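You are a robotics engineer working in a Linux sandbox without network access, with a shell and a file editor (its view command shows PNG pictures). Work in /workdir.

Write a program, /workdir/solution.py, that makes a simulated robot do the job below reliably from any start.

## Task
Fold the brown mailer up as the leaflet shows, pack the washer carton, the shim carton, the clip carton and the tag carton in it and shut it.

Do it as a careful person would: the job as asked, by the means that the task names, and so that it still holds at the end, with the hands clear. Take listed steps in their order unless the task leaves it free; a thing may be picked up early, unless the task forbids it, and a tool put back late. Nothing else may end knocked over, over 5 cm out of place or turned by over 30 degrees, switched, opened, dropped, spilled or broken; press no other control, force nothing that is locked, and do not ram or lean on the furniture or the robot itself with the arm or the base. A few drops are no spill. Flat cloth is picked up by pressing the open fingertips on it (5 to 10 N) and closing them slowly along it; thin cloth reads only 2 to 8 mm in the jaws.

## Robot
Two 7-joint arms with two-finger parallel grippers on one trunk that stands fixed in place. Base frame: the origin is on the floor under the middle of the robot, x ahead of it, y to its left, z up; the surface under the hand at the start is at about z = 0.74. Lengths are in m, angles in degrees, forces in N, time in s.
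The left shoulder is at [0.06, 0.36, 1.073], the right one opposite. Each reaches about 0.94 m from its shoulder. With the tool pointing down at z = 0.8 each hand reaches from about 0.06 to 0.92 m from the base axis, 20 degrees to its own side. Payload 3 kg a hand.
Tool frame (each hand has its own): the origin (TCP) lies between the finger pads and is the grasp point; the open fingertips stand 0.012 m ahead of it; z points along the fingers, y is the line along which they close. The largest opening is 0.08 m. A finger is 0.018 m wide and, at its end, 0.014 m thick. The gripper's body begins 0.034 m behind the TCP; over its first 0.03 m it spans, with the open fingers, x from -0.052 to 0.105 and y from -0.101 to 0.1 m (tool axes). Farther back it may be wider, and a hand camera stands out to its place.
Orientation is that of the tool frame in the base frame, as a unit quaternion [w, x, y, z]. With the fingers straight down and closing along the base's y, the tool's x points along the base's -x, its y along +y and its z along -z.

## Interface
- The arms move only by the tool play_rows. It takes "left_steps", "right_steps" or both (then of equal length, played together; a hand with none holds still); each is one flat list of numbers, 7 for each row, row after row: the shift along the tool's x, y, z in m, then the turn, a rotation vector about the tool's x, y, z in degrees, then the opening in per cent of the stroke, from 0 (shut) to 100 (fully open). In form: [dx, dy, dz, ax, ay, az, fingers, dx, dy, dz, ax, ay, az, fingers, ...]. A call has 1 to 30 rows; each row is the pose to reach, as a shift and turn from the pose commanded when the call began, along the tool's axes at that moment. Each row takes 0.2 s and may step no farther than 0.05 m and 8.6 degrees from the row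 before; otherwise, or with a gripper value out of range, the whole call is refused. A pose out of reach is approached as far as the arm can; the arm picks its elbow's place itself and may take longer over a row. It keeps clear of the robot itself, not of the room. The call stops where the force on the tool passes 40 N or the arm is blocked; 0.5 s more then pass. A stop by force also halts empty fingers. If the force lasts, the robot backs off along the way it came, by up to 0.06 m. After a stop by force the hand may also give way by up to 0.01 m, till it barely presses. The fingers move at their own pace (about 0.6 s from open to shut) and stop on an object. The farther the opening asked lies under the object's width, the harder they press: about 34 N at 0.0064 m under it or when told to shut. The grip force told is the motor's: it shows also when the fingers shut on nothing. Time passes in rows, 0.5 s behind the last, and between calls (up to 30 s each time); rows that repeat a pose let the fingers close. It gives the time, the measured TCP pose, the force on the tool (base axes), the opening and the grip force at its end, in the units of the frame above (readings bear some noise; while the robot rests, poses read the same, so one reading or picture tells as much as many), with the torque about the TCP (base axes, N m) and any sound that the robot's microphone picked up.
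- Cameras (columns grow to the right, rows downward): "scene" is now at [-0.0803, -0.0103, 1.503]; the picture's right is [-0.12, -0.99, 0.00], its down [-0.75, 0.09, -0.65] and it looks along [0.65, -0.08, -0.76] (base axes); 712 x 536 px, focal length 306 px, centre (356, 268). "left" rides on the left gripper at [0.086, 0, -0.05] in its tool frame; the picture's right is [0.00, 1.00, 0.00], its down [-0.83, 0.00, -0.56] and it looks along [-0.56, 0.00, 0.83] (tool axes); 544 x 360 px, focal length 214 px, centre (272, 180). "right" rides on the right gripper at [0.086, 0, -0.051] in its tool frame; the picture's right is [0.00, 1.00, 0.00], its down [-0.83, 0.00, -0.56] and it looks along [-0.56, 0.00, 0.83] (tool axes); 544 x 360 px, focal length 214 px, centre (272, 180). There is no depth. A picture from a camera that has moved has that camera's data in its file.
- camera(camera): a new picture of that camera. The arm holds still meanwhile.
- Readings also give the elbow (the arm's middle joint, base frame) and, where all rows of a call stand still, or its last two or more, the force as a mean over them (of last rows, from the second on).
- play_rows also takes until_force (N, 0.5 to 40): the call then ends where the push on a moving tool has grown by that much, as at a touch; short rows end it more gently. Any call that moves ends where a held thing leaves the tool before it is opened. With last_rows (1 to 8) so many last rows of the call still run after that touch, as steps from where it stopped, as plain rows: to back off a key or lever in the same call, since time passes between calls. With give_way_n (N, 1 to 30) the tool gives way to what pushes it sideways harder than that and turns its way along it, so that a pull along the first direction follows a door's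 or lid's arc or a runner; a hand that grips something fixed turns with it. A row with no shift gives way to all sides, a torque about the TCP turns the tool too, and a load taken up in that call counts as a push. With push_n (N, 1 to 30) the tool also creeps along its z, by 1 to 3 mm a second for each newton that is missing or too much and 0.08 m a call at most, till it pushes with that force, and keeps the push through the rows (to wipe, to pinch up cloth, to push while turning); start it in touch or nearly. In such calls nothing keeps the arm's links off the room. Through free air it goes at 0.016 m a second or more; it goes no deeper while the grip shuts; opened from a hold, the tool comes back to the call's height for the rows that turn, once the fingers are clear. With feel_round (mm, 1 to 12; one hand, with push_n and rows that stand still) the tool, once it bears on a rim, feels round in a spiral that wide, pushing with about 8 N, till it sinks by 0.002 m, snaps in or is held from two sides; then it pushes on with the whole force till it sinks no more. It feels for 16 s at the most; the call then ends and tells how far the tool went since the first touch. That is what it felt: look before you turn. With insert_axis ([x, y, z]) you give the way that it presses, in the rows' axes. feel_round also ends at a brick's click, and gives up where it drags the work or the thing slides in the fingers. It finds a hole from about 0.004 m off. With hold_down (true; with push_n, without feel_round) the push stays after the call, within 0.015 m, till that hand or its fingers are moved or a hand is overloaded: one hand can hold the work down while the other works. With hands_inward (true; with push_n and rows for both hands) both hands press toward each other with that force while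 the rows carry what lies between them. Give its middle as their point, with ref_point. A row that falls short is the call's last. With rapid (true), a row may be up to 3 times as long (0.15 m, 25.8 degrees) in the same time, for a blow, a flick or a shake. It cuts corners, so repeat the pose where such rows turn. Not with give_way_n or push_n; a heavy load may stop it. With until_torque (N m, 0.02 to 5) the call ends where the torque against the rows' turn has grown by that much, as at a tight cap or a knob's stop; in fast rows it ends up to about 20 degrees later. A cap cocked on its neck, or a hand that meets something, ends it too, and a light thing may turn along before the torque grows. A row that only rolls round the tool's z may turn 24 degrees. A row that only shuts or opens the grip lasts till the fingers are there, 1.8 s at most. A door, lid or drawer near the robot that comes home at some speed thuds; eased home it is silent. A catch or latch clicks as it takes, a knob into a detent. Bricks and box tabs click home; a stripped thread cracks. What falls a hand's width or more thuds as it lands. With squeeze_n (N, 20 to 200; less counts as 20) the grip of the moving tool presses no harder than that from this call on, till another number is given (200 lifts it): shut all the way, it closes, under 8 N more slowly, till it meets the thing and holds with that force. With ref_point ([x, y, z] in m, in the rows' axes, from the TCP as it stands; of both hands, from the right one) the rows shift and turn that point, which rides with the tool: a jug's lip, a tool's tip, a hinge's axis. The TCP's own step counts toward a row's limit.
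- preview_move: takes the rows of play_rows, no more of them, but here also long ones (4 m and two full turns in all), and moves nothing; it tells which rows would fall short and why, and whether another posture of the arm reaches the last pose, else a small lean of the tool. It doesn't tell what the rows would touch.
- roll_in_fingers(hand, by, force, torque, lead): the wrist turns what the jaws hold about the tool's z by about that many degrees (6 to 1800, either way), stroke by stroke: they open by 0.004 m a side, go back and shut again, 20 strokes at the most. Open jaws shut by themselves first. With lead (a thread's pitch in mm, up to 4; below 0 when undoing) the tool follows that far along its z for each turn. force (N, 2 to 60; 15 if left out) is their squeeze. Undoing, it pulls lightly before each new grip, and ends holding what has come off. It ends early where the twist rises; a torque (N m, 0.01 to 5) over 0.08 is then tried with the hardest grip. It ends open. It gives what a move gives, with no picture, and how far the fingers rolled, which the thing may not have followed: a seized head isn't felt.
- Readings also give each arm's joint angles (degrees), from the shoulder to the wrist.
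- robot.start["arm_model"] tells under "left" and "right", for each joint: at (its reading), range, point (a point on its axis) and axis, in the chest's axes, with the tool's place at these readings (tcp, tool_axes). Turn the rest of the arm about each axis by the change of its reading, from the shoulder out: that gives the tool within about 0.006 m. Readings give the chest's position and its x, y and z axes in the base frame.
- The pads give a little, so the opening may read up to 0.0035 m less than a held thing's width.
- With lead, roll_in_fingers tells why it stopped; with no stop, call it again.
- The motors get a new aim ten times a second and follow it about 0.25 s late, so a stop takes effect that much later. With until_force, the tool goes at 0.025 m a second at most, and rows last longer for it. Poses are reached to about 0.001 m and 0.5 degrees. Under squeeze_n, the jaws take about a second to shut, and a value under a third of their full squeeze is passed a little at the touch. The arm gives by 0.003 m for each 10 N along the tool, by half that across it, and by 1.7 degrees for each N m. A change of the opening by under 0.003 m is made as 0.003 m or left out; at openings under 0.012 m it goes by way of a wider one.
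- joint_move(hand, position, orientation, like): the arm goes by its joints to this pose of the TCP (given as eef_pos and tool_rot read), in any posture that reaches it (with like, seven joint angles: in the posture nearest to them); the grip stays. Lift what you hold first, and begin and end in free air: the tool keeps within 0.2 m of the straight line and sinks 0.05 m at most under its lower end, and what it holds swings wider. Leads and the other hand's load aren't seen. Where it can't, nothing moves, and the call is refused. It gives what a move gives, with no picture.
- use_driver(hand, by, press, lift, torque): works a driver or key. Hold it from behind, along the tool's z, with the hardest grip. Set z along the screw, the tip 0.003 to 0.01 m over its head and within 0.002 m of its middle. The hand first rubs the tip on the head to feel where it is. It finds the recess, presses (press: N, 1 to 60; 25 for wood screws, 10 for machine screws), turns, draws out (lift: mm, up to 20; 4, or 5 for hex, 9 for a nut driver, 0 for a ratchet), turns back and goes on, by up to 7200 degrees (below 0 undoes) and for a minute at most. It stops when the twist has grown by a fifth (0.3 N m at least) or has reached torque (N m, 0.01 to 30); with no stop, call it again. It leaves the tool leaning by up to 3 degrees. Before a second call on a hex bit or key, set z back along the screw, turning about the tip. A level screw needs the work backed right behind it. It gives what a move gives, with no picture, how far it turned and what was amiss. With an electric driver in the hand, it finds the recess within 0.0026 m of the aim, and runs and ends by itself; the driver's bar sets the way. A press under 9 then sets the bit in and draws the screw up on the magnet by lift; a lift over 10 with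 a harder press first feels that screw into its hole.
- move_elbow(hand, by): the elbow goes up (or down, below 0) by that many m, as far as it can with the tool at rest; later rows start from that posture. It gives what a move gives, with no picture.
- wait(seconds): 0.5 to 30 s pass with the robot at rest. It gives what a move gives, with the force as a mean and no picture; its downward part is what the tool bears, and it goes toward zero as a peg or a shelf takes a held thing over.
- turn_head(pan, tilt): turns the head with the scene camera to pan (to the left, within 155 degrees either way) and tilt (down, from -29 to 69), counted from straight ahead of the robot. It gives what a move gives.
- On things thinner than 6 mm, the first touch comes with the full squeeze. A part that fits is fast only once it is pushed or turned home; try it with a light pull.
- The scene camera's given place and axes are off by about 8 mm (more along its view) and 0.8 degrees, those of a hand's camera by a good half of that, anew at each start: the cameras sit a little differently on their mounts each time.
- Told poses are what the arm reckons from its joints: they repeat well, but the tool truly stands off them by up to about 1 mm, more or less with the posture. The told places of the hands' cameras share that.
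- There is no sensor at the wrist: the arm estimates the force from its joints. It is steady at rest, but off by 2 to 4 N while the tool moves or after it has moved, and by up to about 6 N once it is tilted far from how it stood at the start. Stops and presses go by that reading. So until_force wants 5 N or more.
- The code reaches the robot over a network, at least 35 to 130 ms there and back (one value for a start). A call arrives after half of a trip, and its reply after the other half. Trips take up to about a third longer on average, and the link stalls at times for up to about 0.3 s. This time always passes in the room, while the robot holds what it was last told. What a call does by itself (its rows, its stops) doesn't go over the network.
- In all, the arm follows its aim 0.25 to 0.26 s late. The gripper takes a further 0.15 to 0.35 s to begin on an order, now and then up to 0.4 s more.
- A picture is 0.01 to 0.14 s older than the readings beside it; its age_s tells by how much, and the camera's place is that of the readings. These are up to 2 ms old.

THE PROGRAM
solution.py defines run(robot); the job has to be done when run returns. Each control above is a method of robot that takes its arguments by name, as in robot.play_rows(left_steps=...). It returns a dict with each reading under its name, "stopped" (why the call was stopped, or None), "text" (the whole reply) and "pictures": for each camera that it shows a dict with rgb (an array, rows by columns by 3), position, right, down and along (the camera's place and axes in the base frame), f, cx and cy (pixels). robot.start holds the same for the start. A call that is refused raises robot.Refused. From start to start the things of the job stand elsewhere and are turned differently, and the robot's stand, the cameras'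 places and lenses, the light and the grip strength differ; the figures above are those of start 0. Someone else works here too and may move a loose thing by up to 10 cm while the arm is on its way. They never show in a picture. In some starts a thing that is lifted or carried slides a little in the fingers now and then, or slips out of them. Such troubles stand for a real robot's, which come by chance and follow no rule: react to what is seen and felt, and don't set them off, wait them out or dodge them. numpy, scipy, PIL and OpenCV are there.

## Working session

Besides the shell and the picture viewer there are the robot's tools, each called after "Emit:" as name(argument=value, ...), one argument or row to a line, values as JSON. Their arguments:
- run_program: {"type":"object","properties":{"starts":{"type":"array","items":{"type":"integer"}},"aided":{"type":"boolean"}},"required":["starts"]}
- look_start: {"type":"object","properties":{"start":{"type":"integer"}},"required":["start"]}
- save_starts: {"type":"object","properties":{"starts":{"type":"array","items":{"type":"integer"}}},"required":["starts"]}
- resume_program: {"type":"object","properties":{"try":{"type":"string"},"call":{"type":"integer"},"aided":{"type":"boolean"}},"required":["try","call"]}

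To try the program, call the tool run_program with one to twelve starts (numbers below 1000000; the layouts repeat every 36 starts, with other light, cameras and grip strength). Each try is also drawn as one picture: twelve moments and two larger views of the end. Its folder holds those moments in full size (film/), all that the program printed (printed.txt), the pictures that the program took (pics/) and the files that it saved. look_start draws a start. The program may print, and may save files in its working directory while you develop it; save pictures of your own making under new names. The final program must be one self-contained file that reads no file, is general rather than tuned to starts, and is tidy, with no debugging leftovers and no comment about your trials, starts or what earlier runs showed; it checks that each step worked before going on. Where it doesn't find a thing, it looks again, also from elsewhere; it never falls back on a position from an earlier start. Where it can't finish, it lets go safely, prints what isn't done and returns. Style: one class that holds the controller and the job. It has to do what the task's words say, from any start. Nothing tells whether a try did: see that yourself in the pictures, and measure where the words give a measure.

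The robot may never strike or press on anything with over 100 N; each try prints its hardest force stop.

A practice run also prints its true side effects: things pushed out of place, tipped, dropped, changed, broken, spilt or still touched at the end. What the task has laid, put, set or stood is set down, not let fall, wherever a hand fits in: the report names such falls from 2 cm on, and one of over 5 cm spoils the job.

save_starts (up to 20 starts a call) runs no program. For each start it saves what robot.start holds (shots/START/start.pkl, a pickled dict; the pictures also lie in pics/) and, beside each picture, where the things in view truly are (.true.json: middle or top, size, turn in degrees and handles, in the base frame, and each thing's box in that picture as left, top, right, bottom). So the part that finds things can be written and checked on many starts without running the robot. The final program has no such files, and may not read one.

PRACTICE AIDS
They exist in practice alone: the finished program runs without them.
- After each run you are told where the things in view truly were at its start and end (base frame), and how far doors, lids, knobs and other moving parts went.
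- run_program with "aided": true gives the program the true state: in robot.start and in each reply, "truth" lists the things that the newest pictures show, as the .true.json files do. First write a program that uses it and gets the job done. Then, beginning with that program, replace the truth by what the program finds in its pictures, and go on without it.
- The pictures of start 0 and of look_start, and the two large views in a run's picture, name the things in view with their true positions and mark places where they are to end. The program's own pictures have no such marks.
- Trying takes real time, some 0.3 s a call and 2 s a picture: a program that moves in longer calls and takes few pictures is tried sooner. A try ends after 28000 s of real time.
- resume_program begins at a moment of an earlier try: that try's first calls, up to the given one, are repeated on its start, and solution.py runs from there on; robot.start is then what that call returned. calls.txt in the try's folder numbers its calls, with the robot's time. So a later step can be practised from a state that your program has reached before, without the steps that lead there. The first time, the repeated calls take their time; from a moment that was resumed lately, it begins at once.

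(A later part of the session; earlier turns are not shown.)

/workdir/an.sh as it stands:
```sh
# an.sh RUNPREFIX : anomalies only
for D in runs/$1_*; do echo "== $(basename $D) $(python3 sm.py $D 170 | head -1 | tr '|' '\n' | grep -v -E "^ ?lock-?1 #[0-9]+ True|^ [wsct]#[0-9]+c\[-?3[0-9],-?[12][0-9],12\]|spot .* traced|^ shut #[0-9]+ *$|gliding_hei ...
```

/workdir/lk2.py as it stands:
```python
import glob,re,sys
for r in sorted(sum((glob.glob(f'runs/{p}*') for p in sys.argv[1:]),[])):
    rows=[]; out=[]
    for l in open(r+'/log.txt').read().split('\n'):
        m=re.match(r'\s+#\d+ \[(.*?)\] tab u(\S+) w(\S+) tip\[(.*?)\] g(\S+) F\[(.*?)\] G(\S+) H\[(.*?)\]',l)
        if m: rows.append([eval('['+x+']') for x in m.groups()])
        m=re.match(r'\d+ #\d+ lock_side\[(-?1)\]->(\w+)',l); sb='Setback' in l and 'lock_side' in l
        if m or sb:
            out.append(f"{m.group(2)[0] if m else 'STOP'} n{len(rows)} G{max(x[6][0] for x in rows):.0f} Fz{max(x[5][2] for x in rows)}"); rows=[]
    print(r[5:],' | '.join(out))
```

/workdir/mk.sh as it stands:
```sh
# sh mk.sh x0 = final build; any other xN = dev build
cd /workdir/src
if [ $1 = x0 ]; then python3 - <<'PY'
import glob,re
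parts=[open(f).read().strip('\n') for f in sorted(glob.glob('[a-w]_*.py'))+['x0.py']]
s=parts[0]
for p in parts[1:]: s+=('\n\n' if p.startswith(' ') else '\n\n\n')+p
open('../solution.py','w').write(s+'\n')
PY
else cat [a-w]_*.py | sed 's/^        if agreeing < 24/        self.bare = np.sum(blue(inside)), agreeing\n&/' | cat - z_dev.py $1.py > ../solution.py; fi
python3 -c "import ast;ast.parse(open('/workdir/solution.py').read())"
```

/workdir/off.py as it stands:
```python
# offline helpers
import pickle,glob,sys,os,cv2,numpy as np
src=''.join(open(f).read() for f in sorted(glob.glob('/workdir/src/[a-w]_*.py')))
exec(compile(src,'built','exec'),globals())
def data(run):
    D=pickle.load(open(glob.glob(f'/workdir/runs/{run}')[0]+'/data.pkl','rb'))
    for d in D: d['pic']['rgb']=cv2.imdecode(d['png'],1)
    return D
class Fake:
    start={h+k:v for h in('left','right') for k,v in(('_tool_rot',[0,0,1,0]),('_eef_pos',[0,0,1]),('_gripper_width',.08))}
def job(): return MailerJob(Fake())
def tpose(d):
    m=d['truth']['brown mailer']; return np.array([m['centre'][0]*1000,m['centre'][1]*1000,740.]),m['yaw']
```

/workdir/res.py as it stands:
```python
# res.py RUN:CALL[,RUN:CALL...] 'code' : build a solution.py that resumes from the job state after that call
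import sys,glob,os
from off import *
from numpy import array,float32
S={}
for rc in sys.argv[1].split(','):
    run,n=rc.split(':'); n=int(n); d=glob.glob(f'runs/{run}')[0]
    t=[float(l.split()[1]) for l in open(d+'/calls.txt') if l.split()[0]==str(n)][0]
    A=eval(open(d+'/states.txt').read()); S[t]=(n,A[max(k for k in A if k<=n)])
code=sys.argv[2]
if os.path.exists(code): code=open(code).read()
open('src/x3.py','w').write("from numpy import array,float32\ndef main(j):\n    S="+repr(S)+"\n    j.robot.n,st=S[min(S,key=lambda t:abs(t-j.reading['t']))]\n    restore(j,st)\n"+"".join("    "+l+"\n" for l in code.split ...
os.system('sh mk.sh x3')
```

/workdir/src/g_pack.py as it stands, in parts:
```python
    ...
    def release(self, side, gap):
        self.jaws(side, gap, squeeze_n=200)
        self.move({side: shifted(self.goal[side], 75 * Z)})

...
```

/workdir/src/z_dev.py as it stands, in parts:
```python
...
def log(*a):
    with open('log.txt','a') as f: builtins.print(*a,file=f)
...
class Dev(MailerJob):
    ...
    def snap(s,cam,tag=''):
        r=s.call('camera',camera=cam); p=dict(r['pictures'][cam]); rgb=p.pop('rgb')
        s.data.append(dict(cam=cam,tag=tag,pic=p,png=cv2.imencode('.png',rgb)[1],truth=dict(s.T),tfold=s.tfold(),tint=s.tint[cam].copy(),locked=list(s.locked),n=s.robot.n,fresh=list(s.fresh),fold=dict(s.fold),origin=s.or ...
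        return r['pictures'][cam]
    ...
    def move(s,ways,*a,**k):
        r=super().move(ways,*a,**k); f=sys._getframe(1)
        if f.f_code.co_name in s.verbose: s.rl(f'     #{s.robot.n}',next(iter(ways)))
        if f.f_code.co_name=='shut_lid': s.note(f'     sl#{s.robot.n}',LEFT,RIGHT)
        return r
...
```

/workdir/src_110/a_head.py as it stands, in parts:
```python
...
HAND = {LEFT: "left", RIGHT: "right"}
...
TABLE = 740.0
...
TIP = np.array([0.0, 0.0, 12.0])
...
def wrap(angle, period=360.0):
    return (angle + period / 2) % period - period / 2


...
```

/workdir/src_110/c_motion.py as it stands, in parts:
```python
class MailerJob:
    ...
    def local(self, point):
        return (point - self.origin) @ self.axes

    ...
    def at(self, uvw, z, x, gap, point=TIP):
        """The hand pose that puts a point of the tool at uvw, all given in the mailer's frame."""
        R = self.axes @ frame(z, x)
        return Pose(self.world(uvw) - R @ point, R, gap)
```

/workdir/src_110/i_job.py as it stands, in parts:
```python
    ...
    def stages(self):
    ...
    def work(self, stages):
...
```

```bash
cd /workdir; sh an.sh 114; grep -n "STAGE\|stow\|carry\|slide_box\|Setback\|spot" runs/114_start220/log.txt | sed -n 1,60p | cut -c1-170 | awk '/STAGE 7/{f=1} f'; python3 lk2.py 114 | cut -c1-200
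```

```text
== 114_start220  read wing+ 90/100 | shut #470 llw=100 l=91 rlw=100 tf=89 | The mailer is packed and shut.|
== 114_start221  w#280c[-187,-6,9]-8 | c#356c[187,8,9]0 | shut #521 llw=100 l=92 rlw=99 tf=88 | The mailer is packed and shut.|
83:STAGE 7 True #246
85:   spot washer 0.97 traced [1.4 0.6] 0
87:481 #264 stow['washer', -35, 8]->None c[-34, 20, 12] 1 t0 | m[-1, -2, 1] -0 t0 bw=90 fw=90 lbe=90 liw=90 low=90 lwt=89 l=-18
88:STAGE 8 True #264
95:509 #282 slide_box[]->None | m[0, -2, 1] 1 t0 lbe=90 liw=90 low=90 lwt=89 rbe=90 riw=92 row=90 rwt=88
96:   spot shim 0.99 traced [0.9 0.8] 0
98:545 #302 stow['shim', -35, -26]->None c[-34, -22, 12] 0 t0 | m[0, -2, 1] 0 t0 bw=90 fw=90 lbe=90 liw=90 low=90 lwt=89 l=-18
99:STAGE 9 True #302
101:   spot clip 0.90 traced [-0.6  1. ] -1
103:581 #322 stow['clip', 35, 8]->None c[34, 21, 12] 0 t0 | m[0, -3, 1] 0 t0 l=-18 riw=92 row=90 rwt=88
104:STAGE 10 True #322
111:609 #340 slide_box[]->None | m[1, -2, 1] 0 t0 lbe=90 liw=92 low=90 lwt=88 rbe=90 riw=92 row=90 rwt=88
112:   spot tag 1.00 traced [ 0.6 -1.8] 0
114:646 #360 stow['tag', 35, -26]->None c[34, -24, 12] 0 t0 | m[-1, -2, 1] 0 t0 l=-18 rbe=90 riw=92 row=90 rwt=88
115:STAGE 11 True #360
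127:STAGE 12 True #389
149:STAGE 13 True #438
169:STAGE 14 True #479
114_start220 T n11 G37 Fz16 | T n11 G37 Fz21
114_start221 T n11 G24 Fz17 | T n11 G24 Fz22
```

```bash
cd /workdir && cat > r7.txt <<'EOF'
drops=DROPS; done=set(); orig=j.carry
def carry(name,grip,way,end):
    if sys._getframe(1).f_code.co_name=='stow' and name not in done and drops:
        done.add(name); U=drops.pop(0)
        if U is None: return orig(name,grip,way,end)
        last=way[-1]; p=j.local(last.p+last.R@TIP); s=grip.side
        j.move({s:way[:-1]+[j.at((s*U,-5,p[2]),-Z,-Y,0)]},twist=7,carrying=True)
        j.cartons[name]=j.cartons[name]._replace(p=j.goal[s].p*(1,1,0)+TABLE*Z)
        j.release(s,grip.width+16); j.snap(HAND[s],'drop'); t=j.T[name+' carton']
        log('DROP',name,U,np.round(j.local(np.array(t['centre'])*1000)).tolist(),round(wrap(t['yaw']-j.yaw,180)),'tilt',t['tilt'],t['foot_top_z'],'#',j.robot.n)
        return False
    return orig(name,grip,way,end)
j.carry=carry; j.verbose=()
j.work(j.stages()[STAGES])
EOF
sed 's/DROPS/[132,124,114,102]/; s/STAGES/8:12/' r7.txt > r8.txt; python3 res.py 114_start220:246 r8.txt
```

```text
(no output)
```

Emit:
resume_program(
  try="114_start220",
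  call=246,
  aided=true,
)

```text
start 220: the program ran to its end; ended at 861 s after 246 calls; force stops 0; side effects: none; picture: runs/115_start220/film.png
truly, at the start (base frame, m): brown mailer middle [0.527, 0.123, 0.741], turned -104.0 degrees; washer carton middle [0.69, 0.323, 0.749], turned -43.0 degrees; brown mailer inside top [0.531, 0.122, 0.743], turned -104.0 degrees; shim carton middle [0.8, 0.296, 0.749], turned 166.0 degrees; clip carton middle [0.532, -0.225, 0.749], turned 148.0 degrees; tag carton middle [0.62, -0.138, 0.749], turned -158.0 degrees; brown mailer left inner wall middle [0.574, 0.316, 0.741], turned to 0.0 degrees (shut 90.0, open 0.0); brown mailer left wall top middle [0.566, 0.283, 0.741], turned to 0.0 degrees (shut 90.0, open 0.0); brown mailer left outer wall middle [0.558, 0.249, 0.741], turned to -0.0 degrees (shut 90.0, open 0.0); brown mailer left back ear middle [0.643, 0.22, 0.741], turned to 0.0 degrees (shut 90.0, open 0.0); brown mailer right lid wing middle [0.677, -0.027, 0.741], turned to 0.0 degrees (shut 90.0, open 0.0); brown mailer right back ear middle [0.586, -0.016, 0.741], turned to 0.0 degrees (shut 90.0, open 0.0); brown mailer left front ear middle [0.469, 0.262, 0.741], turned to -0.0 degrees (shut 90.0, open 0.0); knurled nut middle [0.538, -0.315, 0.749], turned -90.0 degrees; brown mailer right inner wall middle [0.481, -0.071, 0.741], turned to 0.0 degrees (shut 90.0, open 0.0); heel block middle [0.698, -0.32, 0.75], turned -90.0 degrees
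truly, at the end (base frame, m): brown mailer middle [0.488, 0.123, 0.741], turned -90.0 degrees; washer carton middle [0.511, 0.158, 0.752], turned -90.0 degrees; brown mailer inside top [0.492, 0.123, 0.743], turned -90.0 degrees; shim carton middle [0.468, 0.159, 0.752], turned -90.0 degrees; clip carton middle [0.508, 0.089, 0.752], turned -91.0 degrees; tag carton middle [0.467, 0.088, 0.752], turned 89.0 degrees; brown mailer left lid wing middle [0.566, 0.233, 0.86], turned to 0.0 degrees (shut 90.0, open 0.0); brown mailer left wall top middle [0.488, 0.218, 0.805], turned to 88.2 degrees (shut 90.0, open 0.0); thick washer middle [0.538, -0.385, 0.744], turned -90.0 degrees; brown mailer left outer wall middle [0.488, 0.222, 0.773], turned to 89.6 degrees (shut 90.0, open 0.0); knurled nut middle [0.538, -0.315, 0.749], turned -90.0 degrees; brown mailer left inner wall middle [0.488, 0.215, 0.774], turned to 91.2 degrees (shut 90.0, open 0.0); die holder middle [0.493, -0.56, 0.749], turned -90.0 degrees; brown mailer tuck flap middle [0.593, 0.123, 0.94], turned to -0.0 degrees (shut 90.0, open 0.0); brown mailer lid middle [0.566, 0.123, 0.859], turned to -18.5 degrees (shut 90.0, open 0.0); clamp strap middle [0.613, -0.35, 0.746], turned -90.0 degrees
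truly, parts that move: brown mailer left inner wall turns from 90 (shut) to 0 (open) degrees: 0 at the start, 0 to 119.1 on the way, 91.2 at the end; brown mailer left wall top turns from 90 (shut) to 0 (open) degrees: 0 at the start, 0 to 99.3 on the way, 88.2 at the end; brown mailer left outer wall turns from 90 (shut) to 0 (open) degrees: -0 at the start, -0.1 to 90.4 on the way, 89.6 at the end; brown mailer left back ear turns from 90 (shut) to 0 (open) degrees: 0 at the start, -39.9 to 153.2 on the way, 89.5 at the end; brown mailer right lid wing turns from 90 (shut) to 0 (open) degrees: 0 at the start, -0.9 to 0.3 on the way, 0.3 at the end; brown mailer right back ear turns from 90 (shut) to 0 (open) degrees: 0 at the start, -69.6 to 154.6 on the way, 89.5 at the end; brown mailer left front ear turns from 90 (shut) to 0 (open) degrees: -0 at the start, -0 to 154.5 on the way, 89.5 at the end; brown mailer right inner wall turns from 90 (shut) to 0 (open) degrees: 0 at the start, 0 to 119.7 on the way, 93.2 at the end
```

```bash
cd /workdir && grep -v "locate\|match\|read " runs/115_start220/log.txt | cut -c1-150 | sed 's/| m.*//'
```

```text
   spot washer 0.96 traced [1.2 0.8] 0
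DROP washer 132 [-131.0, 9.0, 9.0] 0 tilt 0 [0.74, 0.758] # 257
   spot washer 0.91 [ 3.1 -1.8] -1
482 #265 stow['washer', -35, 8]->None c[-131, 10, 9] -0 t0 
513 #282 slide_box[]->None 
   spot washer 1.00 traced [ 0.9 -0.3] -1
545 #301 stow['washer', -35, 8]->None c[-35, 21, 12] 0 t0 
STAGE 0 True #301
   spot shim 0.99 traced [1.3 0.9] 0
DROP shim 124 [-173.0, 6.0, 9.0] -4 tilt 180 [0.74, 0.758] # 314
   spot shim 0.90 [ 2.2 -1.3] 0
576 #322 stow['shim', -35, -26]->None c[-173, 6, 9] -4 t180 
606 #339 slide_box[]->None 
   spot shim 0.80 traced [ 1.6 -1. ] -1
638 #358 stow['shim', -35, -26]->None c[-36, -23, 12] 0 t180 
STAGE 1 True #358
668 #376 slide_box[]->None 
   spot clip 0.93 traced [-0.6  2.2] -1
DROP clip 114 [156.0, 7.0, 9.0] 0 tilt 180 [0.74, 0.758] # 389
   spot clip 0.91 [ 1.4 -0.7] 0
704 #397 stow['clip', 35, 8]->None c[155, 6, 9] 0 t180 
733 #414 slide_box[]->None 
   spot clip 0.80 traced [ 1.9 -0.1] 0
764 #433 stow['clip', 35, 8]->None c[35, 18, 12] -1 t180 
STAGE 2 True #433
   spot tag 1.00 traced [ 0.6 -2.8] 0
DROP tag 102 [157.0, -4.0, 9.0] -1 tilt 180 [0.74, 0.758] # 446
   spot tag 0.86 [ 2.6 -0. ] 1
796 #454 stow['tag', 35, -26]->None c[157, -4, 9] -1 t180 
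826 #471 slide_box[]->None 
   spot tag 0.80 traced [2.2 0.1] 0
858 #490 stow['tag', 35, -26]->None c[35, -24, 12] -1 t180 
STAGE 3 True #490
The mailer is packed and shut.
```

```bash
cd /workdir && sed 's/DROPS/[88,None,62,None]/; s/STAGES/8:/' r7.txt > r8.txt; python3 res.py 114_start220:246 r8.txt
```

```text
(no output)
```

Emit:
resume_program(
  try="114_start220",
  call=246,
  aided=true,
)

```text
start 220: the program ran to its end; ended at 994 s after 291 calls; force stops 0; side effects: pk washers was dropped, not set down; pk clips was dropped, not set down; washer carton was let fall 8 cm into its place; clip carton was let fall 5 cm into its place; picture: runs/116_start220/film.png
truly, at the start (base frame, m): brown mailer middle [0.527, 0.123, 0.741], turned -104.0 degrees; washer carton middle [0.69, 0.323, 0.749], turned -43.0 degrees; brown mailer inside top [0.531, 0.122, 0.743], turned -104.0 degrees; shim carton middle [0.8, 0.296, 0.749], turned 166.0 degrees; clip carton middle [0.532, -0.225, 0.749], turned 148.0 degrees; tag carton middle [0.62, -0.138, 0.749], turned -158.0 degrees; brown mailer left inner wall middle [0.574, 0.316, 0.741], turned to 0.0 degrees (shut 90.0, open 0.0); brown mailer left wall top middle [0.566, 0.283, 0.741], turned to 0.0 degrees (shut 90.0, open 0.0); brown mailer left outer wall middle [0.558, 0.249, 0.741], turned to -0.0 degrees (shut 90.0, open 0.0); brown mailer left back ear middle [0.643, 0.22, 0.741], turned to 0.0 degrees (shut 90.0, open 0.0); brown mailer right lid wing middle [0.677, -0.027, 0.741], turned to 0.0 degrees (shut 90.0, open 0.0); brown mailer right back ear middle [0.586, -0.016, 0.741], turned to 0.0 degrees (shut 90.0, open 0.0); brown mailer left front ear middle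 [0.469, 0.262, 0.741], turned to -0.0 degrees (shut 90.0, open 0.0); knurled nut middle [0.538, -0.315, 0.749], turned -90.0 degrees; brown mailer right inner wall middle [0.481, -0.071, 0.741], turned to 0.0 degrees (shut 90.0, open 0.0); heel block middle [0.698, -0.32, 0.75], turned -90.0 degrees
truly, at the end (base frame, m): thick washer middle [0.538, -0.385, 0.744], turned -90.0 degrees; brown mailer left wall top middle [0.489, 0.18, 0.805], turned to 88.0 degrees (shut 90.0, open 0.0); knurled nut middle [0.538, -0.315, 0.749], turned -90.0 degrees; die holder middle [0.493, -0.56, 0.749], turned -90.0 degrees; brown mailer left outer wall middle [0.489, 0.184, 0.773], turned to 89.6 degrees (shut 90.0, open 0.0); brown mailer left inner wall middle [0.489, 0.177, 0.774], turned to 91.3 degrees (shut 90.0, open 0.0); brown mailer left lid wing middle [0.49, 0.168, 0.78], turned to 100.1 degrees (shut 90.0, open 0.0); clamp strap middle [0.613, -0.35, 0.746], turned -90.0 degrees; brown mailer lid middle [0.49, 0.085, 0.803], turned to 91.4 degrees (shut 90.0, open 0.0); brown mailer front wall middle [0.43, 0.085, 0.773], turned to 90.0 degrees (shut 90.0, open 0.0); slotted bolster middle [0.639, -0.56, 0.76], turned -90.0 degrees; tee bolt middle [0.698, -0.385, 0.776], turned -90.0 degrees; heel block middle [0.698, -0.32, 0.75], turned -90.0 degrees
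truly, parts that move: brown mailer left inner wall turns from 90 (shut) to 0 (open) degrees: 0 at the start, 0 to 92.6 on the way, 91.3 at the end; brown mailer left wall top turns from 90 (shut) to 0 (open) degrees: 0 at the start, 0 to 89.4 on the way, 88 at the end; brown mailer left outer wall turns from 90 (shut) to 0 (open) degrees: -0 at the start, -0 to 90.4 on the way, 89.6 at the end; brown mailer left back ear turns from 90 (shut) to 0 (open) degrees: 0 at the start, 0 to 90 on the way, 89.5 at the end; brown mailer right lid wing turns from 90 (shut) to 0 (open) degrees: 0 at the start, -11.5 to 168 on the way, 131.3 at the end; brown mailer right back ear turns from 90 (shut) to 0 (open) degrees: 0 at the start, 0 to 89.5 on the way, 89.5 at the end; brown mailer left front ear turns from 90 (shut) to 0 (open) degrees: -0 at the start, -0 to -0 on the way, -0 at the end; brown mailer right inner wall turns from 90 (shut) to 0 (open) degrees: 0 at the start, 0 to 92.8 on the way, 92.8 at the end
```

```bash
cd /workdir && grep -v "locate\|match\|read \| sl#" runs/116_start220/log.txt | cut -c1-210 | sed 's/| m.*l=/l=/'
```

```text
   spot washer 0.96 traced [1.2 0.5] -1
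DROP washer 88 [-39.0, 9.0, 12.0] 1 tilt 180 [0.743, 0.761] # 258
478 #263 stow['washer', -35, 8]->None c[-40, 10, 12] 1 t180 l=-18
STAGE 0 True #263
508 #281 slide_box[]->None | m[0, -2, 1] -0 t0 lbe=90 liw=90 low=90 lwt=89 rbe=90 row=90 rwt=87
   spot shim 0.99 traced [1.5 1. ] 0
   note #293 carry: {'stopped in row 13 (left hand)': "the force on the tool changed by as much as was asked; the commanded pose now lies on the row's line, as far along as the tool got"}
Setback: the shim carton met something on its way down ['packing', 'stow', 'carry', 'carry']
564 #310 recover[]->None | m[1, -3, 1] 0 t0 lbe=90 liw=90 low=90 lwt=89 rbe=90 riw=92 row=90 rwt=87
   spot shim 0.99 traced [1.7 0.6] -1
601 #331 stow['shim', 35, 8]->None c[35, 21, 12] 0 t0 l=-18
STAGE 1 True #331
   spot clip 0.88 traced [-0.8  1.7] -1
DROP clip 62 [56.0, -14.0, 20.0] 1 tilt 33 [0.743, 0.778] # 344
630 #349 stow['clip', 35, -26]->None c[55, -15, 20] 1 t33 l=-18 riw=92 row=90 rwt=87
STAGE 2 True #349
659 #367 slide_box[]->None | m[0, -2, 1] 0 t0 lbe=90 liw=91 low=90 lwt=88 rbe=90 riw=92 row=90 rwt=87
   spot tag 1.00 traced [ 0.9 -2.3] 0
   note #379 carry: {'stopped in row 13 (right hand)': "the force on the tool changed by as much as was asked; the commanded pose now lies on the row's line, as far along as the tool got"}
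697 #387 stow['tag', -35, 8]->None c[-37, 18, 30] -1 t0 l=-18 rbe=90 riw=92 row=90 rwt=87
STAGE 3 True #387
736 #405 fold_tuck[1]->None l=-18 riw=92
STAGE 4 True #416
788 #431 fold_wing[1]->None | m[0, -2, 1] -0 t0 bw=90 fw=90 lbe=90 liw=93 low=90 lwt=88 rbe=90 rlw=99 rwt=87
836 #453 fold_wing[-1]->None l=-20 rbe=90 riw=93 rlw=98 row=90 rwt=88
STAGE 5 True #465
873 #478 clamp[-1]->None l=-20 rlw=98 rwt=87 tf=64
889 #484 stand_lid[1]->None l=5 riw=93 rlw=98 tf=64
   note #491 shut_lid: {'stopped in row 5 (right hand)': 'the held thing left the tool'}
918 #495 shut_lid[1]->None l=82 rlw=107 rwt=86 tf=96
946 #514 clamp[-1]->None l=82 riw=93 rlw=107 row=90 rwt=86 tf=96
971 #524 shut_lid[1]->None l=91 riw=93 rlw=131 row=90 rwt=86 tf=88
STAGE 6 True #533
The mailer is packed and shut.
```

```bash
cd /workdir; rm -f src/x3.py; sh mk.sh x0 && python3 lint.py; wc -l solution.py; awk 'length>120' solution.py | wc -l; cp solution.py final_117.py; cp -r src src_117
```

```text
undefined set()
attrs set()
1639 solution.py
0
```

Emit:
run_program(
  starts=[227,228,229,230,231,232,233,234,235,236,237,238],
  aided=false,
)

```text
start 227: the program ran to its end; ended at 864 s after 461 calls; force stops 0; side effects: none; picture: runs/117_start227/film.png
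truly, at the start (base frame, m): brown mailer middle [0.465, 0.003, 0.741], turned -100.0 degrees; washer carton middle [0.451, 0.307, 0.749], turned -93.0 degrees; brown mailer inside top [0.469, 0.002, 0.743], turned -100.0 degrees; shim carton middle [0.577, 0.299, 0.749], turned 24.0 degrees; clip carton middle [0.627, -0.3, 0.749], turned -167.0 degrees; tag carton middle [0.417, -0.308, 0.749], turned -77.0 degrees; brown mailer right lid wing middle [0.624, -0.137, 0.741], turned to 0.0 degrees (shut 90.0, open 0.0); brown mailer right back ear middle [0.532, -0.132, 0.741], turned to 0.0 degrees (shut 90.0, open 0.0); brown mailer lid middle [0.642, -0.028, 0.741], turned to -0.0 degrees (shut 90.0, open 0.0); brown mailer tuck flap middle [0.726, -0.043, 0.741], turned to -0.0 degrees (shut 90.0, open 0.0); brown mailer right wall top middle [0.437, -0.159, 0.741], turned to 0.0 degrees (shut 90.0, open 0.0); brown mailer back wall middle [0.555, -0.013, 0.741], turned to -0.0 degrees (shut 90.0, open 0.0); brown mailer right inner wall middle [0.431, -0.193, 0.741], turned to 0.0 degrees (shut 90.0, open 0.0); brown mailer right outer wall middle [0.443, -0.125, 0.741], turned to -0.0 degrees (shut 90.0, open 0.0); heel block middle [0.648, -0.42, 0.75], turned -90.0 degrees; brown mailer left inner wall middle [0.5, 0.199, 0.741], turned to 0.0 degrees (shut 90.0, open 0.0)
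truly, at the end (base frame, m): knurled nut middle [0.488, -0.415, 0.749], turned -90.0 degrees; thick washer middle [0.488, -0.485, 0.744], turned -90.0 degrees; clamp strap middle [0.563, -0.45, 0.746], turned -90.0 degrees; brown mailer right wall top middle [0.444, -0.104, 0.805], turned to 88.0 degrees (shut 90.0, open 0.0); tee bolt middle [0.648, -0.485, 0.776], turned -90.0 degrees; heel block middle [0.648, -0.42, 0.75], turned -90.0 degrees; die holder middle [0.443, -0.66, 0.749], turned -90.0 degrees; brown mailer left wall top middle [0.45, 0.087, 0.805], turned to 87.7 degrees (shut 90.0, open 0.0); brown mailer right outer wall middle [0.444, -0.107, 0.773], turned to 89.6 degrees (shut 90.0, open 0.0); brown mailer right inner wall middle [0.444, -0.1, 0.774], turned to 91.3 degrees (shut 90.0, open 0.0); brown mailer right lid wing middle [0.446, -0.092, 0.779], turned to 99.9 degrees (shut 90.0, open 0.0); brown mailer left outer wall middle [0.45, 0.09, 0.773], turned to 89.6 degrees (shut 90.0, open 0.0); brown mailer left lid wing middle [0.451, 0.074, 0.78], turned to 100.0 degrees (shut 90.0, open 0.0); slotted bolster middle [0.589, -0.66, 0.76], turned -90.0 degrees
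truly, parts that move: brown mailer right lid wing turns from 90 (shut) to 0 (open) degrees: 0 at the start, -8.4 to 168.8 on the way, 99.9 at the end; brown mailer right back ear turns from 90 (shut) to 0 (open) degrees: 0 at the start, -69.8 to 152.1 on the way, 89.5 at the end; brown mailer lid turns from 90 (shut) to 0 (open) degrees: -0 at the start, -75.7 to 91.5 on the way, 91.5 at the end; brown mailer tuck flap turns from 90 (shut) to 0 (open) degrees: -0 at the start, -1.6 to 113.4 on the way, 88.1 at the end; brown mailer right wall top turns from 90 (shut) to 0 (open) degrees: 0 at the start, 0 to 99 on the way, 88 at the end; brown mailer back wall turns from 90 (shut) to 0 (open) degrees: -0 at the start, -2.3 to 119.4 on the way, 90.5 at the end; brown mailer right inner wall turns from 90 (shut) to 0 (open) degrees: 0 at the start, 0 to 114.2 on the way, 91.3 at the end; brown mailer right outer wall turns from 90 (shut) to 0 (open) degrees: -0 at the start, -0.2 to 90.4 on the way, 89.6 at the end
The mailer is packed and shut.

start 228: the program ran to its end; ended at 866 s after 443 calls; force stops 0; side effects: none; picture: runs/117_start228/film.png
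truly, at the start (base frame, m): brown mailer middle [0.6, 0.134, 0.741], turned -138.0 degrees; washer carton middle [0.493, 0.353, 0.749], turned -142.0 degrees; brown mailer inside top [0.603, 0.131, 0.743], turned -138.0 degrees; shim carton middle [0.636, 0.397, 0.749], turned -179.0 degrees; clip carton middle [0.782, -0.192, 0.749], turned -172.0 degrees; tag carton middle [0.65, -0.228, 0.749], turned 39.0 degrees; knurled nut middle [0.538, -0.315, 0.749], turned -90.0 degrees; brown mailer left front ear middle [0.63, 0.281, 0.741], turned to -0.0 degrees (shut 90.0, open 0.0); brown mailer right lid wing middle [0.639, -0.074, 0.741], turned to 0.0 degrees (shut 90.0, open 0.0); brown mailer right back ear middle [0.57, -0.014, 0.741], turned to 0.0 degrees (shut 90.0, open 0.0); brown mailer right inner wall middle [0.452, 0.0, 0.741], turned to 0.0 degrees (shut 90.0, open 0.0); brown mailer right wall top middle [0.478, 0.023, 0.741], turned to 0.0 degrees (shut 90.0, open 0.0); brown mailer front wall middle [0.54, 0.201, 0.741], turned to 0.0 degrees (shut 90.0, open 0.0); brown mailer right outer wall middle [0.504, 0.046, 0.741], turned to -0.0 degrees (shut 90.0, open 0.0); clamp strap middle [0.613, -0.35, 0.746], turned -90.0 degrees; thick washer middle [0.538, -0.385, 0.744], turned -90.0 degrees
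truly, at the end (base frame, m): thick washer middle [0.538, -0.385, 0.744], turned -90.0 degrees; knurled nut middle [0.538, -0.315, 0.749], turned -90.0 degrees; brown mailer left wall top middle [0.497, 0.181, 0.805], turned to 88.1 degrees (shut 90.0, open 0.0); die holder middle [0.493, -0.56, 0.749], turned -90.0 degrees; brown mailer left outer wall middle [0.497, 0.185, 0.773], turned to 89.6 degrees (shut 90.0, open 0.0); brown mailer left inner wall middle [0.497, 0.177, 0.774], turned to 91.3 degrees (shut 90.0, open 0.0); brown mailer left lid wing middle [0.498, 0.169, 0.78], turned to 100.6 degrees (shut 90.0, open 0.0); clamp strap middle [0.613, -0.35, 0.746], turned -90.0 degrees; brown mailer lid middle [0.498, 0.086, 0.803], turned to 91.2 degrees (shut 90.0, open 0.0); brown mailer front wall middle [0.438, 0.086, 0.773], turned to 89.8 degrees (shut 90.0, open 0.0); slotted bolster middle [0.639, -0.56, 0.76], turned -90.0 degrees; tee bolt middle [0.698, -0.385, 0.776], turned -90.0 degrees; heel block middle [0.698, -0.32, 0.75], turned -90.0 degrees
truly, parts that move: brown mailer left front ear turns from 90 (shut) to 0 (open) degrees: -0 at the start, -0 to 153.3 on the way, 89.5 at the end; brown mailer right lid wing turns from 90 (shut) to 0 (open) degrees: 0 at the start, -8 to 168.8 on the way, 99.2 at the end; brown mailer right back ear turns from 90 (shut) to 0 (open) degrees: 0 at the start, -65.6 to 155.8 on the way, 89.5 at the end; brown mailer right inner wall turns from 90 (shut) to 0 (open) degrees: 0 at the start, 0 to 119.8 on the way, 91.3 at the end; brown mailer right wall top turns from 90 (shut) to 0 (open) degrees: 0 at the start, 0 to 99.2 on the way, 88 at the end; brown mailer front wall turns from 90 (shut) to 0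 (open) degrees: 0 at the start, 0 to 125.1 on the way, 89.8 at the end; brown mailer right outer wall turns from 90 (shut) to 0 (open) degrees: -0 at the start, -0.8 to 90.4 on the way, 89.6 at the end; brown mailer lid turns from 90 (shut) to 0 (open) degrees: -0 at the start, -73.4 to 91.2 on the way, 91.2 at the end
The mailer is packed and shut.

start 229: the program ran to its end; ended at 958 s after 520 calls; force stops 0; side effects: none; picture: runs/117_start229/film.png
truly, at the start (base frame, m): brown mailer middle [0.533, -0.037, 0.741], turned -78.0 degrees; washer carton middle [0.523, 0.298, 0.749], turned -55.0 degrees; brown mailer inside top [0.537, -0.036, 0.743], turned -78.0 degrees; shim carton middle [0.706, 0.22, 0.749], turned -35.0 degrees; clip carton middle [0.406, -0.254, 0.749], turned 30.0 degrees; tag carton middle [0.653, -0.326, 0.749], turned 48.0 degrees; heel block middle [0.648, -0.42, 0.75], turned -90.0 degrees; knurled nut middle [0.488, -0.415, 0.749], turned -90.0 degrees; clamp strap middle [0.563, -0.45, 0.746], turned -90.0 degrees; brown mailer left inner wall middle [0.493, 0.158, 0.741], turned to 0.0 degrees (shut 90.0, open 0.0); tee bolt middle [0.648, -0.485, 0.776], turned -90.0 degrees; brown mailer right inner wall middle [0.574, -0.232, 0.741], turned to 0.0 degrees (shut 90.0, open 0.0); brown mailer left wall top middle [0.5, 0.125, 0.741], turned to 0.0 degrees (shut 90.0, open 0.0); brown mailer right wall top middle [0.567, -0.198, 0.741], turned to 0.0 degrees (shut 90.0, open 0.0); brown mailer left back ear middle [0.596, 0.1, 0.741], turned to 0.0 degrees (shut 90.0, open 0.0); thick washer middle [0.488, -0.485, 0.744], turned -90.0 degrees
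truly, at the end (base frame, m): knurled nut middle [0.488, -0.415, 0.749], turned -90.0 degrees; thick washer middle [0.488, -0.485, 0.744], turned -90.0 degrees; clamp strap middle [0.563, -0.45, 0.746], turned -90.0 degrees; brown mailer right wall top middle [0.438, -0.112, 0.805], turned to 87.8 degrees (shut 90.0, open 0.0); brown mailer right outer wall middle [0.438, -0.116, 0.773], turned to 89.6 degrees (shut 90.0, open 0.0); tee bolt middle [0.648, -0.485, 0.776], turned -90.0 degrees; die holder middle [0.443, -0.66, 0.749], turned -90.0 degrees; heel block middle [0.648, -0.42, 0.75], turned -90.0 degrees; brown mailer right inner wall middle [0.438, -0.109, 0.774], turned to 91.5 degrees (shut 90.0, open 0.0); brown mailer right lid wing middle [0.439, -0.1, 0.779], turned to 99.0 degrees (shut 90.0, open 0.0); brown mailer left wall top middle [0.44, 0.078, 0.805], turned to 87.4 degrees (shut 90.0, open 0.0); brown mailer left outer wall middle [0.44, 0.081, 0.773], turned to 89.6 degrees (shut 90.0, open 0.0); brown mailer left inner wall middle [0.44, 0.074, 0.774], turned to 91.9 degrees (shut 90.0, open 0.0); brown mailer left lid wing middle [0.441, 0.066, 0.78], turned to 100.0 degrees (shut 90.0, open 0.0); slotted bolster middle [0.589, -0.66, 0.76], turned -90.0 degrees
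truly, parts that move: brown mailer left inner wall turns from 90 (shut) to 0 (open) degrees: 0 at the start, -0.1 to 119.4 on the way, 91.9 at the end; brown mailer right inner wall turns from 90 (shut) to 0 (open) degrees: 0 at the start, 0 to 119.5 on the way, 91.5 at the end; brown mailer left wall top turns from 90 (shut) to 0 (open) degrees: 0 at the start, -0.1 to 99.2 on the way, 87.4 at the end; brown mailer right wall top turns from 90 (shut) to 0 (open) degrees: 0 at the start, 0 to 99 on the way, 87.8 at the end; brown mailer left back ear turns from 90 (shut) to 0 (open) degrees: 0 at the start, -38.5 to 153 on the way, 89.5 at the end; brown mailer right outer wall turns from 90 (shut) to 0 (open) degrees: -0 at the start, -0 to 90.4 on the way, 89.6 at the end; brown mailer right front ear turns from 90 (shut) to 0 (open) degrees: -0 at the start, -0 to 153.5 on the way, 89.5 at the end; brown mailer right back ear turns from 90 (shut) to 0 (open) degrees: 0 at the start, -67.4 to 154.4 on the way, 89.5 at the end
The mailer is packed and shut.

start 230: the program ran to its end; ended at 907 s after 489 calls; force stops 0; side effects: none; picture: runs/117_start230/film.png
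truly, at the start (base frame, m): brown mailer middle [0.547, -0.052, 0.741], turned -100.0 degrees; washer carton middle [0.509, 0.28, 0.749], turned 44.0 degrees; brown mailer inside top [0.551, -0.052, 0.743], turned -100.0 degrees; shim carton middle [0.696, 0.218, 0.749], turned 118.0 degrees; clip carton middle [0.552, -0.331, 0.749], turned 167.0 degrees; tag carton middle [0.441, -0.325, 0.749], turned -82.0 degrees; brown mailer left inner wall middle [0.58, 0.145, 0.741], turned to 0.0 degrees (shut 90.0, open 0.0); brown mailer left wall top middle [0.575, 0.111, 0.741], turned to 0.0 degrees (shut 90.0, open 0.0); brown mailer left outer wall middle [0.569, 0.077, 0.741], turned to -0.0 degrees (shut 90.0, open 0.0); brown mailer right wall top middle [0.519, -0.214, 0.741], turned to 0.0 degrees (shut 90.0, open 0.0); brown mailer right outer wall middle [0.525, -0.18, 0.741], turned to -0.0 degrees (shut 90.0, open 0.0); brown mailer left front ear middle [0.479, 0.083, 0.741], turned to -0.0 degrees (shut 90.0, open 0.0); brown mailer right inner wall middle [0.513, -0.248, 0.741], turned to 0.0 degrees (shut 90.0, open 0.0); brown mailer right front ear middle [0.438, -0.156, 0.741], turned to -0.0 degrees (shut 90.0, open 0.0); brown mailer left back ear middle [0.655, 0.053, 0.741], turned to 0.0 degrees (shut 90.0, open 0.0); brown mailer right back ear middle [0.614, -0.186, 0.741], turned to 0.0 degrees (shut 90.0, open 0.0)
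truly, at the end (base frame, m): knurled nut middle [0.538, -0.415, 0.749], turned -90.0 degrees; thick washer middle [0.538, -0.485, 0.744], turned -90.0 degrees; clamp strap middle [0.613, -0.45, 0.746], turned -90.0 degrees; brown mailer right wall top middle [0.493, -0.112, 0.805], turned to 87.9 degrees (shut 90.0, open 0.0); brown mailer right outer wall middle [0.493, -0.115, 0.773], turned to 89.6 degrees (shut 90.0, open 0.0); die holder middle [0.493, -0.66, 0.749], turned -90.0 degrees; brown mailer right inner wall middle [0.493, -0.108, 0.774], turned to 91.4 degrees (shut 90.0, open 0.0); brown mailer left wall top middle [0.486, 0.079, 0.805], turned to 86.1 degrees (shut 90.0, open 0.0); brown mailer right lid wing middle [0.494, -0.1, 0.78], turned to 98.2 degrees (shut 90.0, open 0.0); brown mailer left outer wall middle [0.486, 0.082, 0.773], turned to 89.6 degrees (shut 90.0, open 0.0); tee bolt middle [0.698, -0.485, 0.776], turned -90.0 degrees; heel block middle [0.698, -0.42, 0.75], turned -90.0 degrees; brown mailer left lid wing middle [0.488, 0.066, 0.78], turned to 100.5 degrees (shut 90.0, open 0.0)
truly, parts that move: brown mailer left inner wall turns from 90 (shut) to 0 (open) degrees: 0 at the start, 0 to 119.8 on the way, 93.2 at the end; brown mailer left wall top turns from 90 (shut) to 0 (open) degrees: 0 at the start, 0 to 99.2 on the way, 86.1 at the end; brown mailer left outer wall turns from 90 (shut) to 0 (open) degrees: -0 at the start, -0.5 to 90.4 on the way, 89.6 at the end; brown mailer right wall top turns from 90 (shut) to 0 (open) degrees: 0 at the start, 0 to 99.1 on the way, 87.9 at the end; brown mailer right outer wall turns from 90 (shut) to 0 (open) degrees: -0 at the start, -0.7 to 90.4 on the way, 89.6 at the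 end; brown mailer left front ear turns from 90 (shut) to 0 (open) degrees: -0 at the start, -0 to 153.4 on the way, 90 at the end; brown mailer right inner wall turns from 90 (shut) to 0 (open) degrees: 0 at the start, 0 to 118.2 on the way, 91.4 at the end; brown mailer right front ear turns from 90 (shut) to 0 (open) degrees: -0 at the start, -0 to 152.7 on the way, 89.5 at the end
The mailer is packed and shut.

start 231: the program ran to its end; ended at 905 s after 483 calls; force stops 0; side effects: none; picture: runs/117_start231/film.png
truly, at the start (base frame, m): brown mailer middle [0.469, -0.012, 0.741], turned -88.0 degrees; washer carton middle [0.535, 0.314, 0.749], turned -96.0 degrees; brown mailer inside top [0.473, -0.012, 0.743], turned -88.0 degrees; shim carton middle [0.631, 0.207, 0.749], turned 78.0 degrees; clip carton middle [0.517, -0.325, 0.749], turned 48.0 degrees; tag carton middle [0.422, -0.324, 0.749], turned -59.0 degrees; brown mailer right inner wall middle [0.476, -0.211, 0.741], turned to 0.0 degrees (shut 90.0, open 0.0); brown mailer right wall top middle [0.475, -0.177, 0.741], turned to 0.0 degrees (shut 90.0, open 0.0); brown mailer right outer wall middle [0.474, -0.142, 0.741], turned to -0.0 degrees (shut 90.0, open 0.0); knurled nut middle [0.488, -0.415, 0.749], turned -90.0 degrees; brown mailer right back ear middle [0.562, -0.13, 0.741], turned to 0.0 degrees (shut 90.0, open 0.0); brown mailer left lid wing middle [0.644, 0.105, 0.741], turned to 0.0 degrees (shut 90.0, open 0.0); brown mailer left back ear middle [0.553, 0.112, 0.741], turned to 0.0 degrees (shut 90.0, open 0.0); brown mailer right front ear middle [0.384, -0.137, 0.741], turned to -0.0 degrees (shut 90.0, open 0.0); clamp strap middle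 [0.563, -0.45, 0.746], turned -90.0 degrees; brown mailer left inner wall middle [0.461, 0.187, 0.741], turned to 0.0 degrees (shut 90.0, open 0.0)
truly, at the end (base frame, m): knurled nut middle [0.488, -0.415, 0.749], turned -90.0 degrees; thick washer middle [0.488, -0.485, 0.744], turned -90.0 degrees; clamp strap middle [0.563, -0.45, 0.746], turned -90.0 degrees; brown mailer right wall top middle [0.439, -0.124, 0.805], turned to 87.5 degrees (shut 90.0, open 0.0); brown mailer right outer wall middle [0.439, -0.128, 0.773], turned to 89.6 degrees (shut 90.0, open 0.0); brown mailer right inner wall middle [0.439, -0.121, 0.774], turned to 91.9 degrees (shut 90.0, open 0.0); brown mailer right lid wing middle [0.44, -0.113, 0.78], turned to 98.1 degrees (shut 90.0, open 0.0); tee bolt middle [0.648, -0.485, 0.776], turned -90.0 degrees; heel block middle [0.648, -0.42, 0.75], turned -90.0 degrees; die holder middle [0.443, -0.66, 0.749], turned -90.0 degrees; brown mailer left wall top middle [0.442, 0.066, 0.805], turned to 88.0 degrees (shut 90.0, open 0.0); brown mailer left outer wall middle [0.442, 0.069, 0.773], turned to 89.6 degrees (shut 90.0, open 0.0); brown mailer left inner wall middle [0.442, 0.062, 0.774], turned to 91.4 degrees (shut 90.0, open 0.0); brown mailer left lid wing middle [0.443, 0.054, 0.78], turned to 99.1 degrees (shut 90.0, open 0.0); slotted bolster middle [0.589, -0.66, 0.76], turned -90.0 degrees
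truly, parts that move: brown mailer right inner wall turns from 90 (shut) to 0 (open) degrees: 0 at the start, 0 to 113.6 on the way, 91.9 at the end; brown mailer right wall top turns from 90 (shut) to 0 (open) degrees: 0 at the start, -0.1 to 99.2 on the way, 87.5 at the end; brown mailer right outer wall turns from 90 (shut) to 0 (open) degrees: -0 at the start, -0 to 90.4 on the way, 89.6 at the end; brown mailer right back ear turns from 90 (shut) to 0 (open) degrees: 0 at the start, -69.4 to 152.7 on the way, 89.5 at the end; brown mailer left lid wing turns from 90 (shut) to 0 (open) degrees: 0 at the start, 0 to 167.8 on the way, 99.1 at the end; brown mailer left back ear turns from 90 (shut) to 0 (open) degrees: 0 at the start, -39.4 to 153.3 on the way, 89.5 at the end; brown mailer right front ear turns from 90 (shut) to 0 (open) degrees: -0 at the start, -0 to 152.1 on the way, 89.5 at the end; brown mailer left inner wall turns from 90 (shut) to 0 (open) degrees: 0 at the start, 0 to 119.3 on the way, 91.4 at the end
The mailer is packed and shut.

start 232: the program ran to its end; ended at 922 s after 472 calls; force stops 0; side effects: none; picture: runs/117_start232/film.png
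truly, at the start (base frame, m): brown mailer middle [0.655, -0.077, 0.741], turned -151.0 degrees; washer carton middle [0.874, 0.176, 0.749], turned 67.0 degrees; brown mailer inside top [0.657, -0.081, 0.743], turned -151.0 degrees; shim carton middle [0.648, 0.186, 0.749], turned -143.0 degrees; clip carton middle [0.51, -0.335, 0.749], turned 11.0 degrees; tag carton middle [0.656, -0.395, 0.749], turned -57.0 degrees; brown mailer front wall middle [0.611, 0.001, 0.741], turned to 0.0 degrees (shut 90.0, open 0.0); brown mailer left front ear middle [0.717, 0.06, 0.741], turned to -0.0 degrees (shut 90.0, open 0.0); brown mailer right front ear middle [0.506, -0.059, 0.741], turned to -0.0 degrees (shut 90.0, open 0.0); knurled nut middle [0.588, -0.465, 0.749], turned -90.0 degrees; brown mailer right back ear middle [0.593, -0.214, 0.741], turned to 0.0 degrees (shut 90.0, open 0.0); brown mailer right lid wing middle [0.647, -0.288, 0.741], turned to 0.0 degrees (shut 90.0, open 0.0); brown mailer right inner wall middle [0.482, -0.175, 0.741], turned to 0.0 degrees (shut 90.0, open 0.0); brown mailer right wall top middle [0.512, -0.158, 0.741], turned to -0.0 degrees (shut 90.0, open 0.0); brown mailer left outer wall middle [0.769, -0.014, 0.741], turned to -0.0 degrees (shut 90.0, open 0.0); brown mailer right outer wall middle [0.542, -0.141, 0.741], turned to -0.0 degrees (shut 90.0, open 0.0)
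truly, at the end (base frame, m): knurled nut middle [0.588, -0.465, 0.749], turned -90.0 degrees; brown mailer right wall top middle [0.552, -0.151, 0.805], turned to 87.7 degrees (shut 90.0, open 0.0); thick washer middle [0.588, -0.535, 0.744], turned -90.0 degrees; brown mailer right outer wall middle [0.552, -0.155, 0.773], turned to 89.6 degrees (shut 90.0, open 0.0); brown mailer right inner wall middle [0.552, -0.147, 0.774], turned to 91.6 degrees (shut 90.0, open 0.0); brown mailer right lid wing middle [0.552, -0.139, 0.78], turned to 99.7 degrees (shut 90.0, open 0.0); clamp strap middle [0.663, -0.5, 0.746], turned -90.0 degrees
truly, parts that move: brown mailer front wall turns from 90 (shut) to 0 (open) degrees: 0 at the start, 0 to 125.2 on the way, 89.7 at the end; brown mailer left front ear turns from 90 (shut) to 0 (open) degrees: -0 at the start, -0 to 158.8 on the way, 89.5 at the end; brown mailer right front ear turns from 90 (shut) to 0 (open) degrees: -0 at the start, -0 to 154 on the way, 89.5 at the end; brown mailer right back ear turns from 90 (shut) to 0 (open) degrees: 0 at the start, -65.8 to 151.9 on the way, 89.5 at the end; brown mailer right lid wing turns from 90 (shut) to 0 (open) degrees: 0 at the start, -10.6 to 168.7 on the way, 99.7 at the end; brown mailer right inner wall turns from 90 (shut) to 0 (open) degrees: 0 at the start, 0 to 119.5 on the way, 91.6 at the end; brown mailer right wall top turns from 90 (shut) to 0 (open) degrees: -0 at the start, -0 to 99.3 on the way, 87.7 at the end; brown mailer left outer wall turns from 90 (shut) to 0 (open) degrees: -0 at the start, -0.3 to 90.4 on the way, 89.6 at the end
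The mailer is packed and shut.

start 233: the program ran to its end; ended at 910 s after 481 calls; force stops 0; side effects: none; picture: runs/117_start233/film.png
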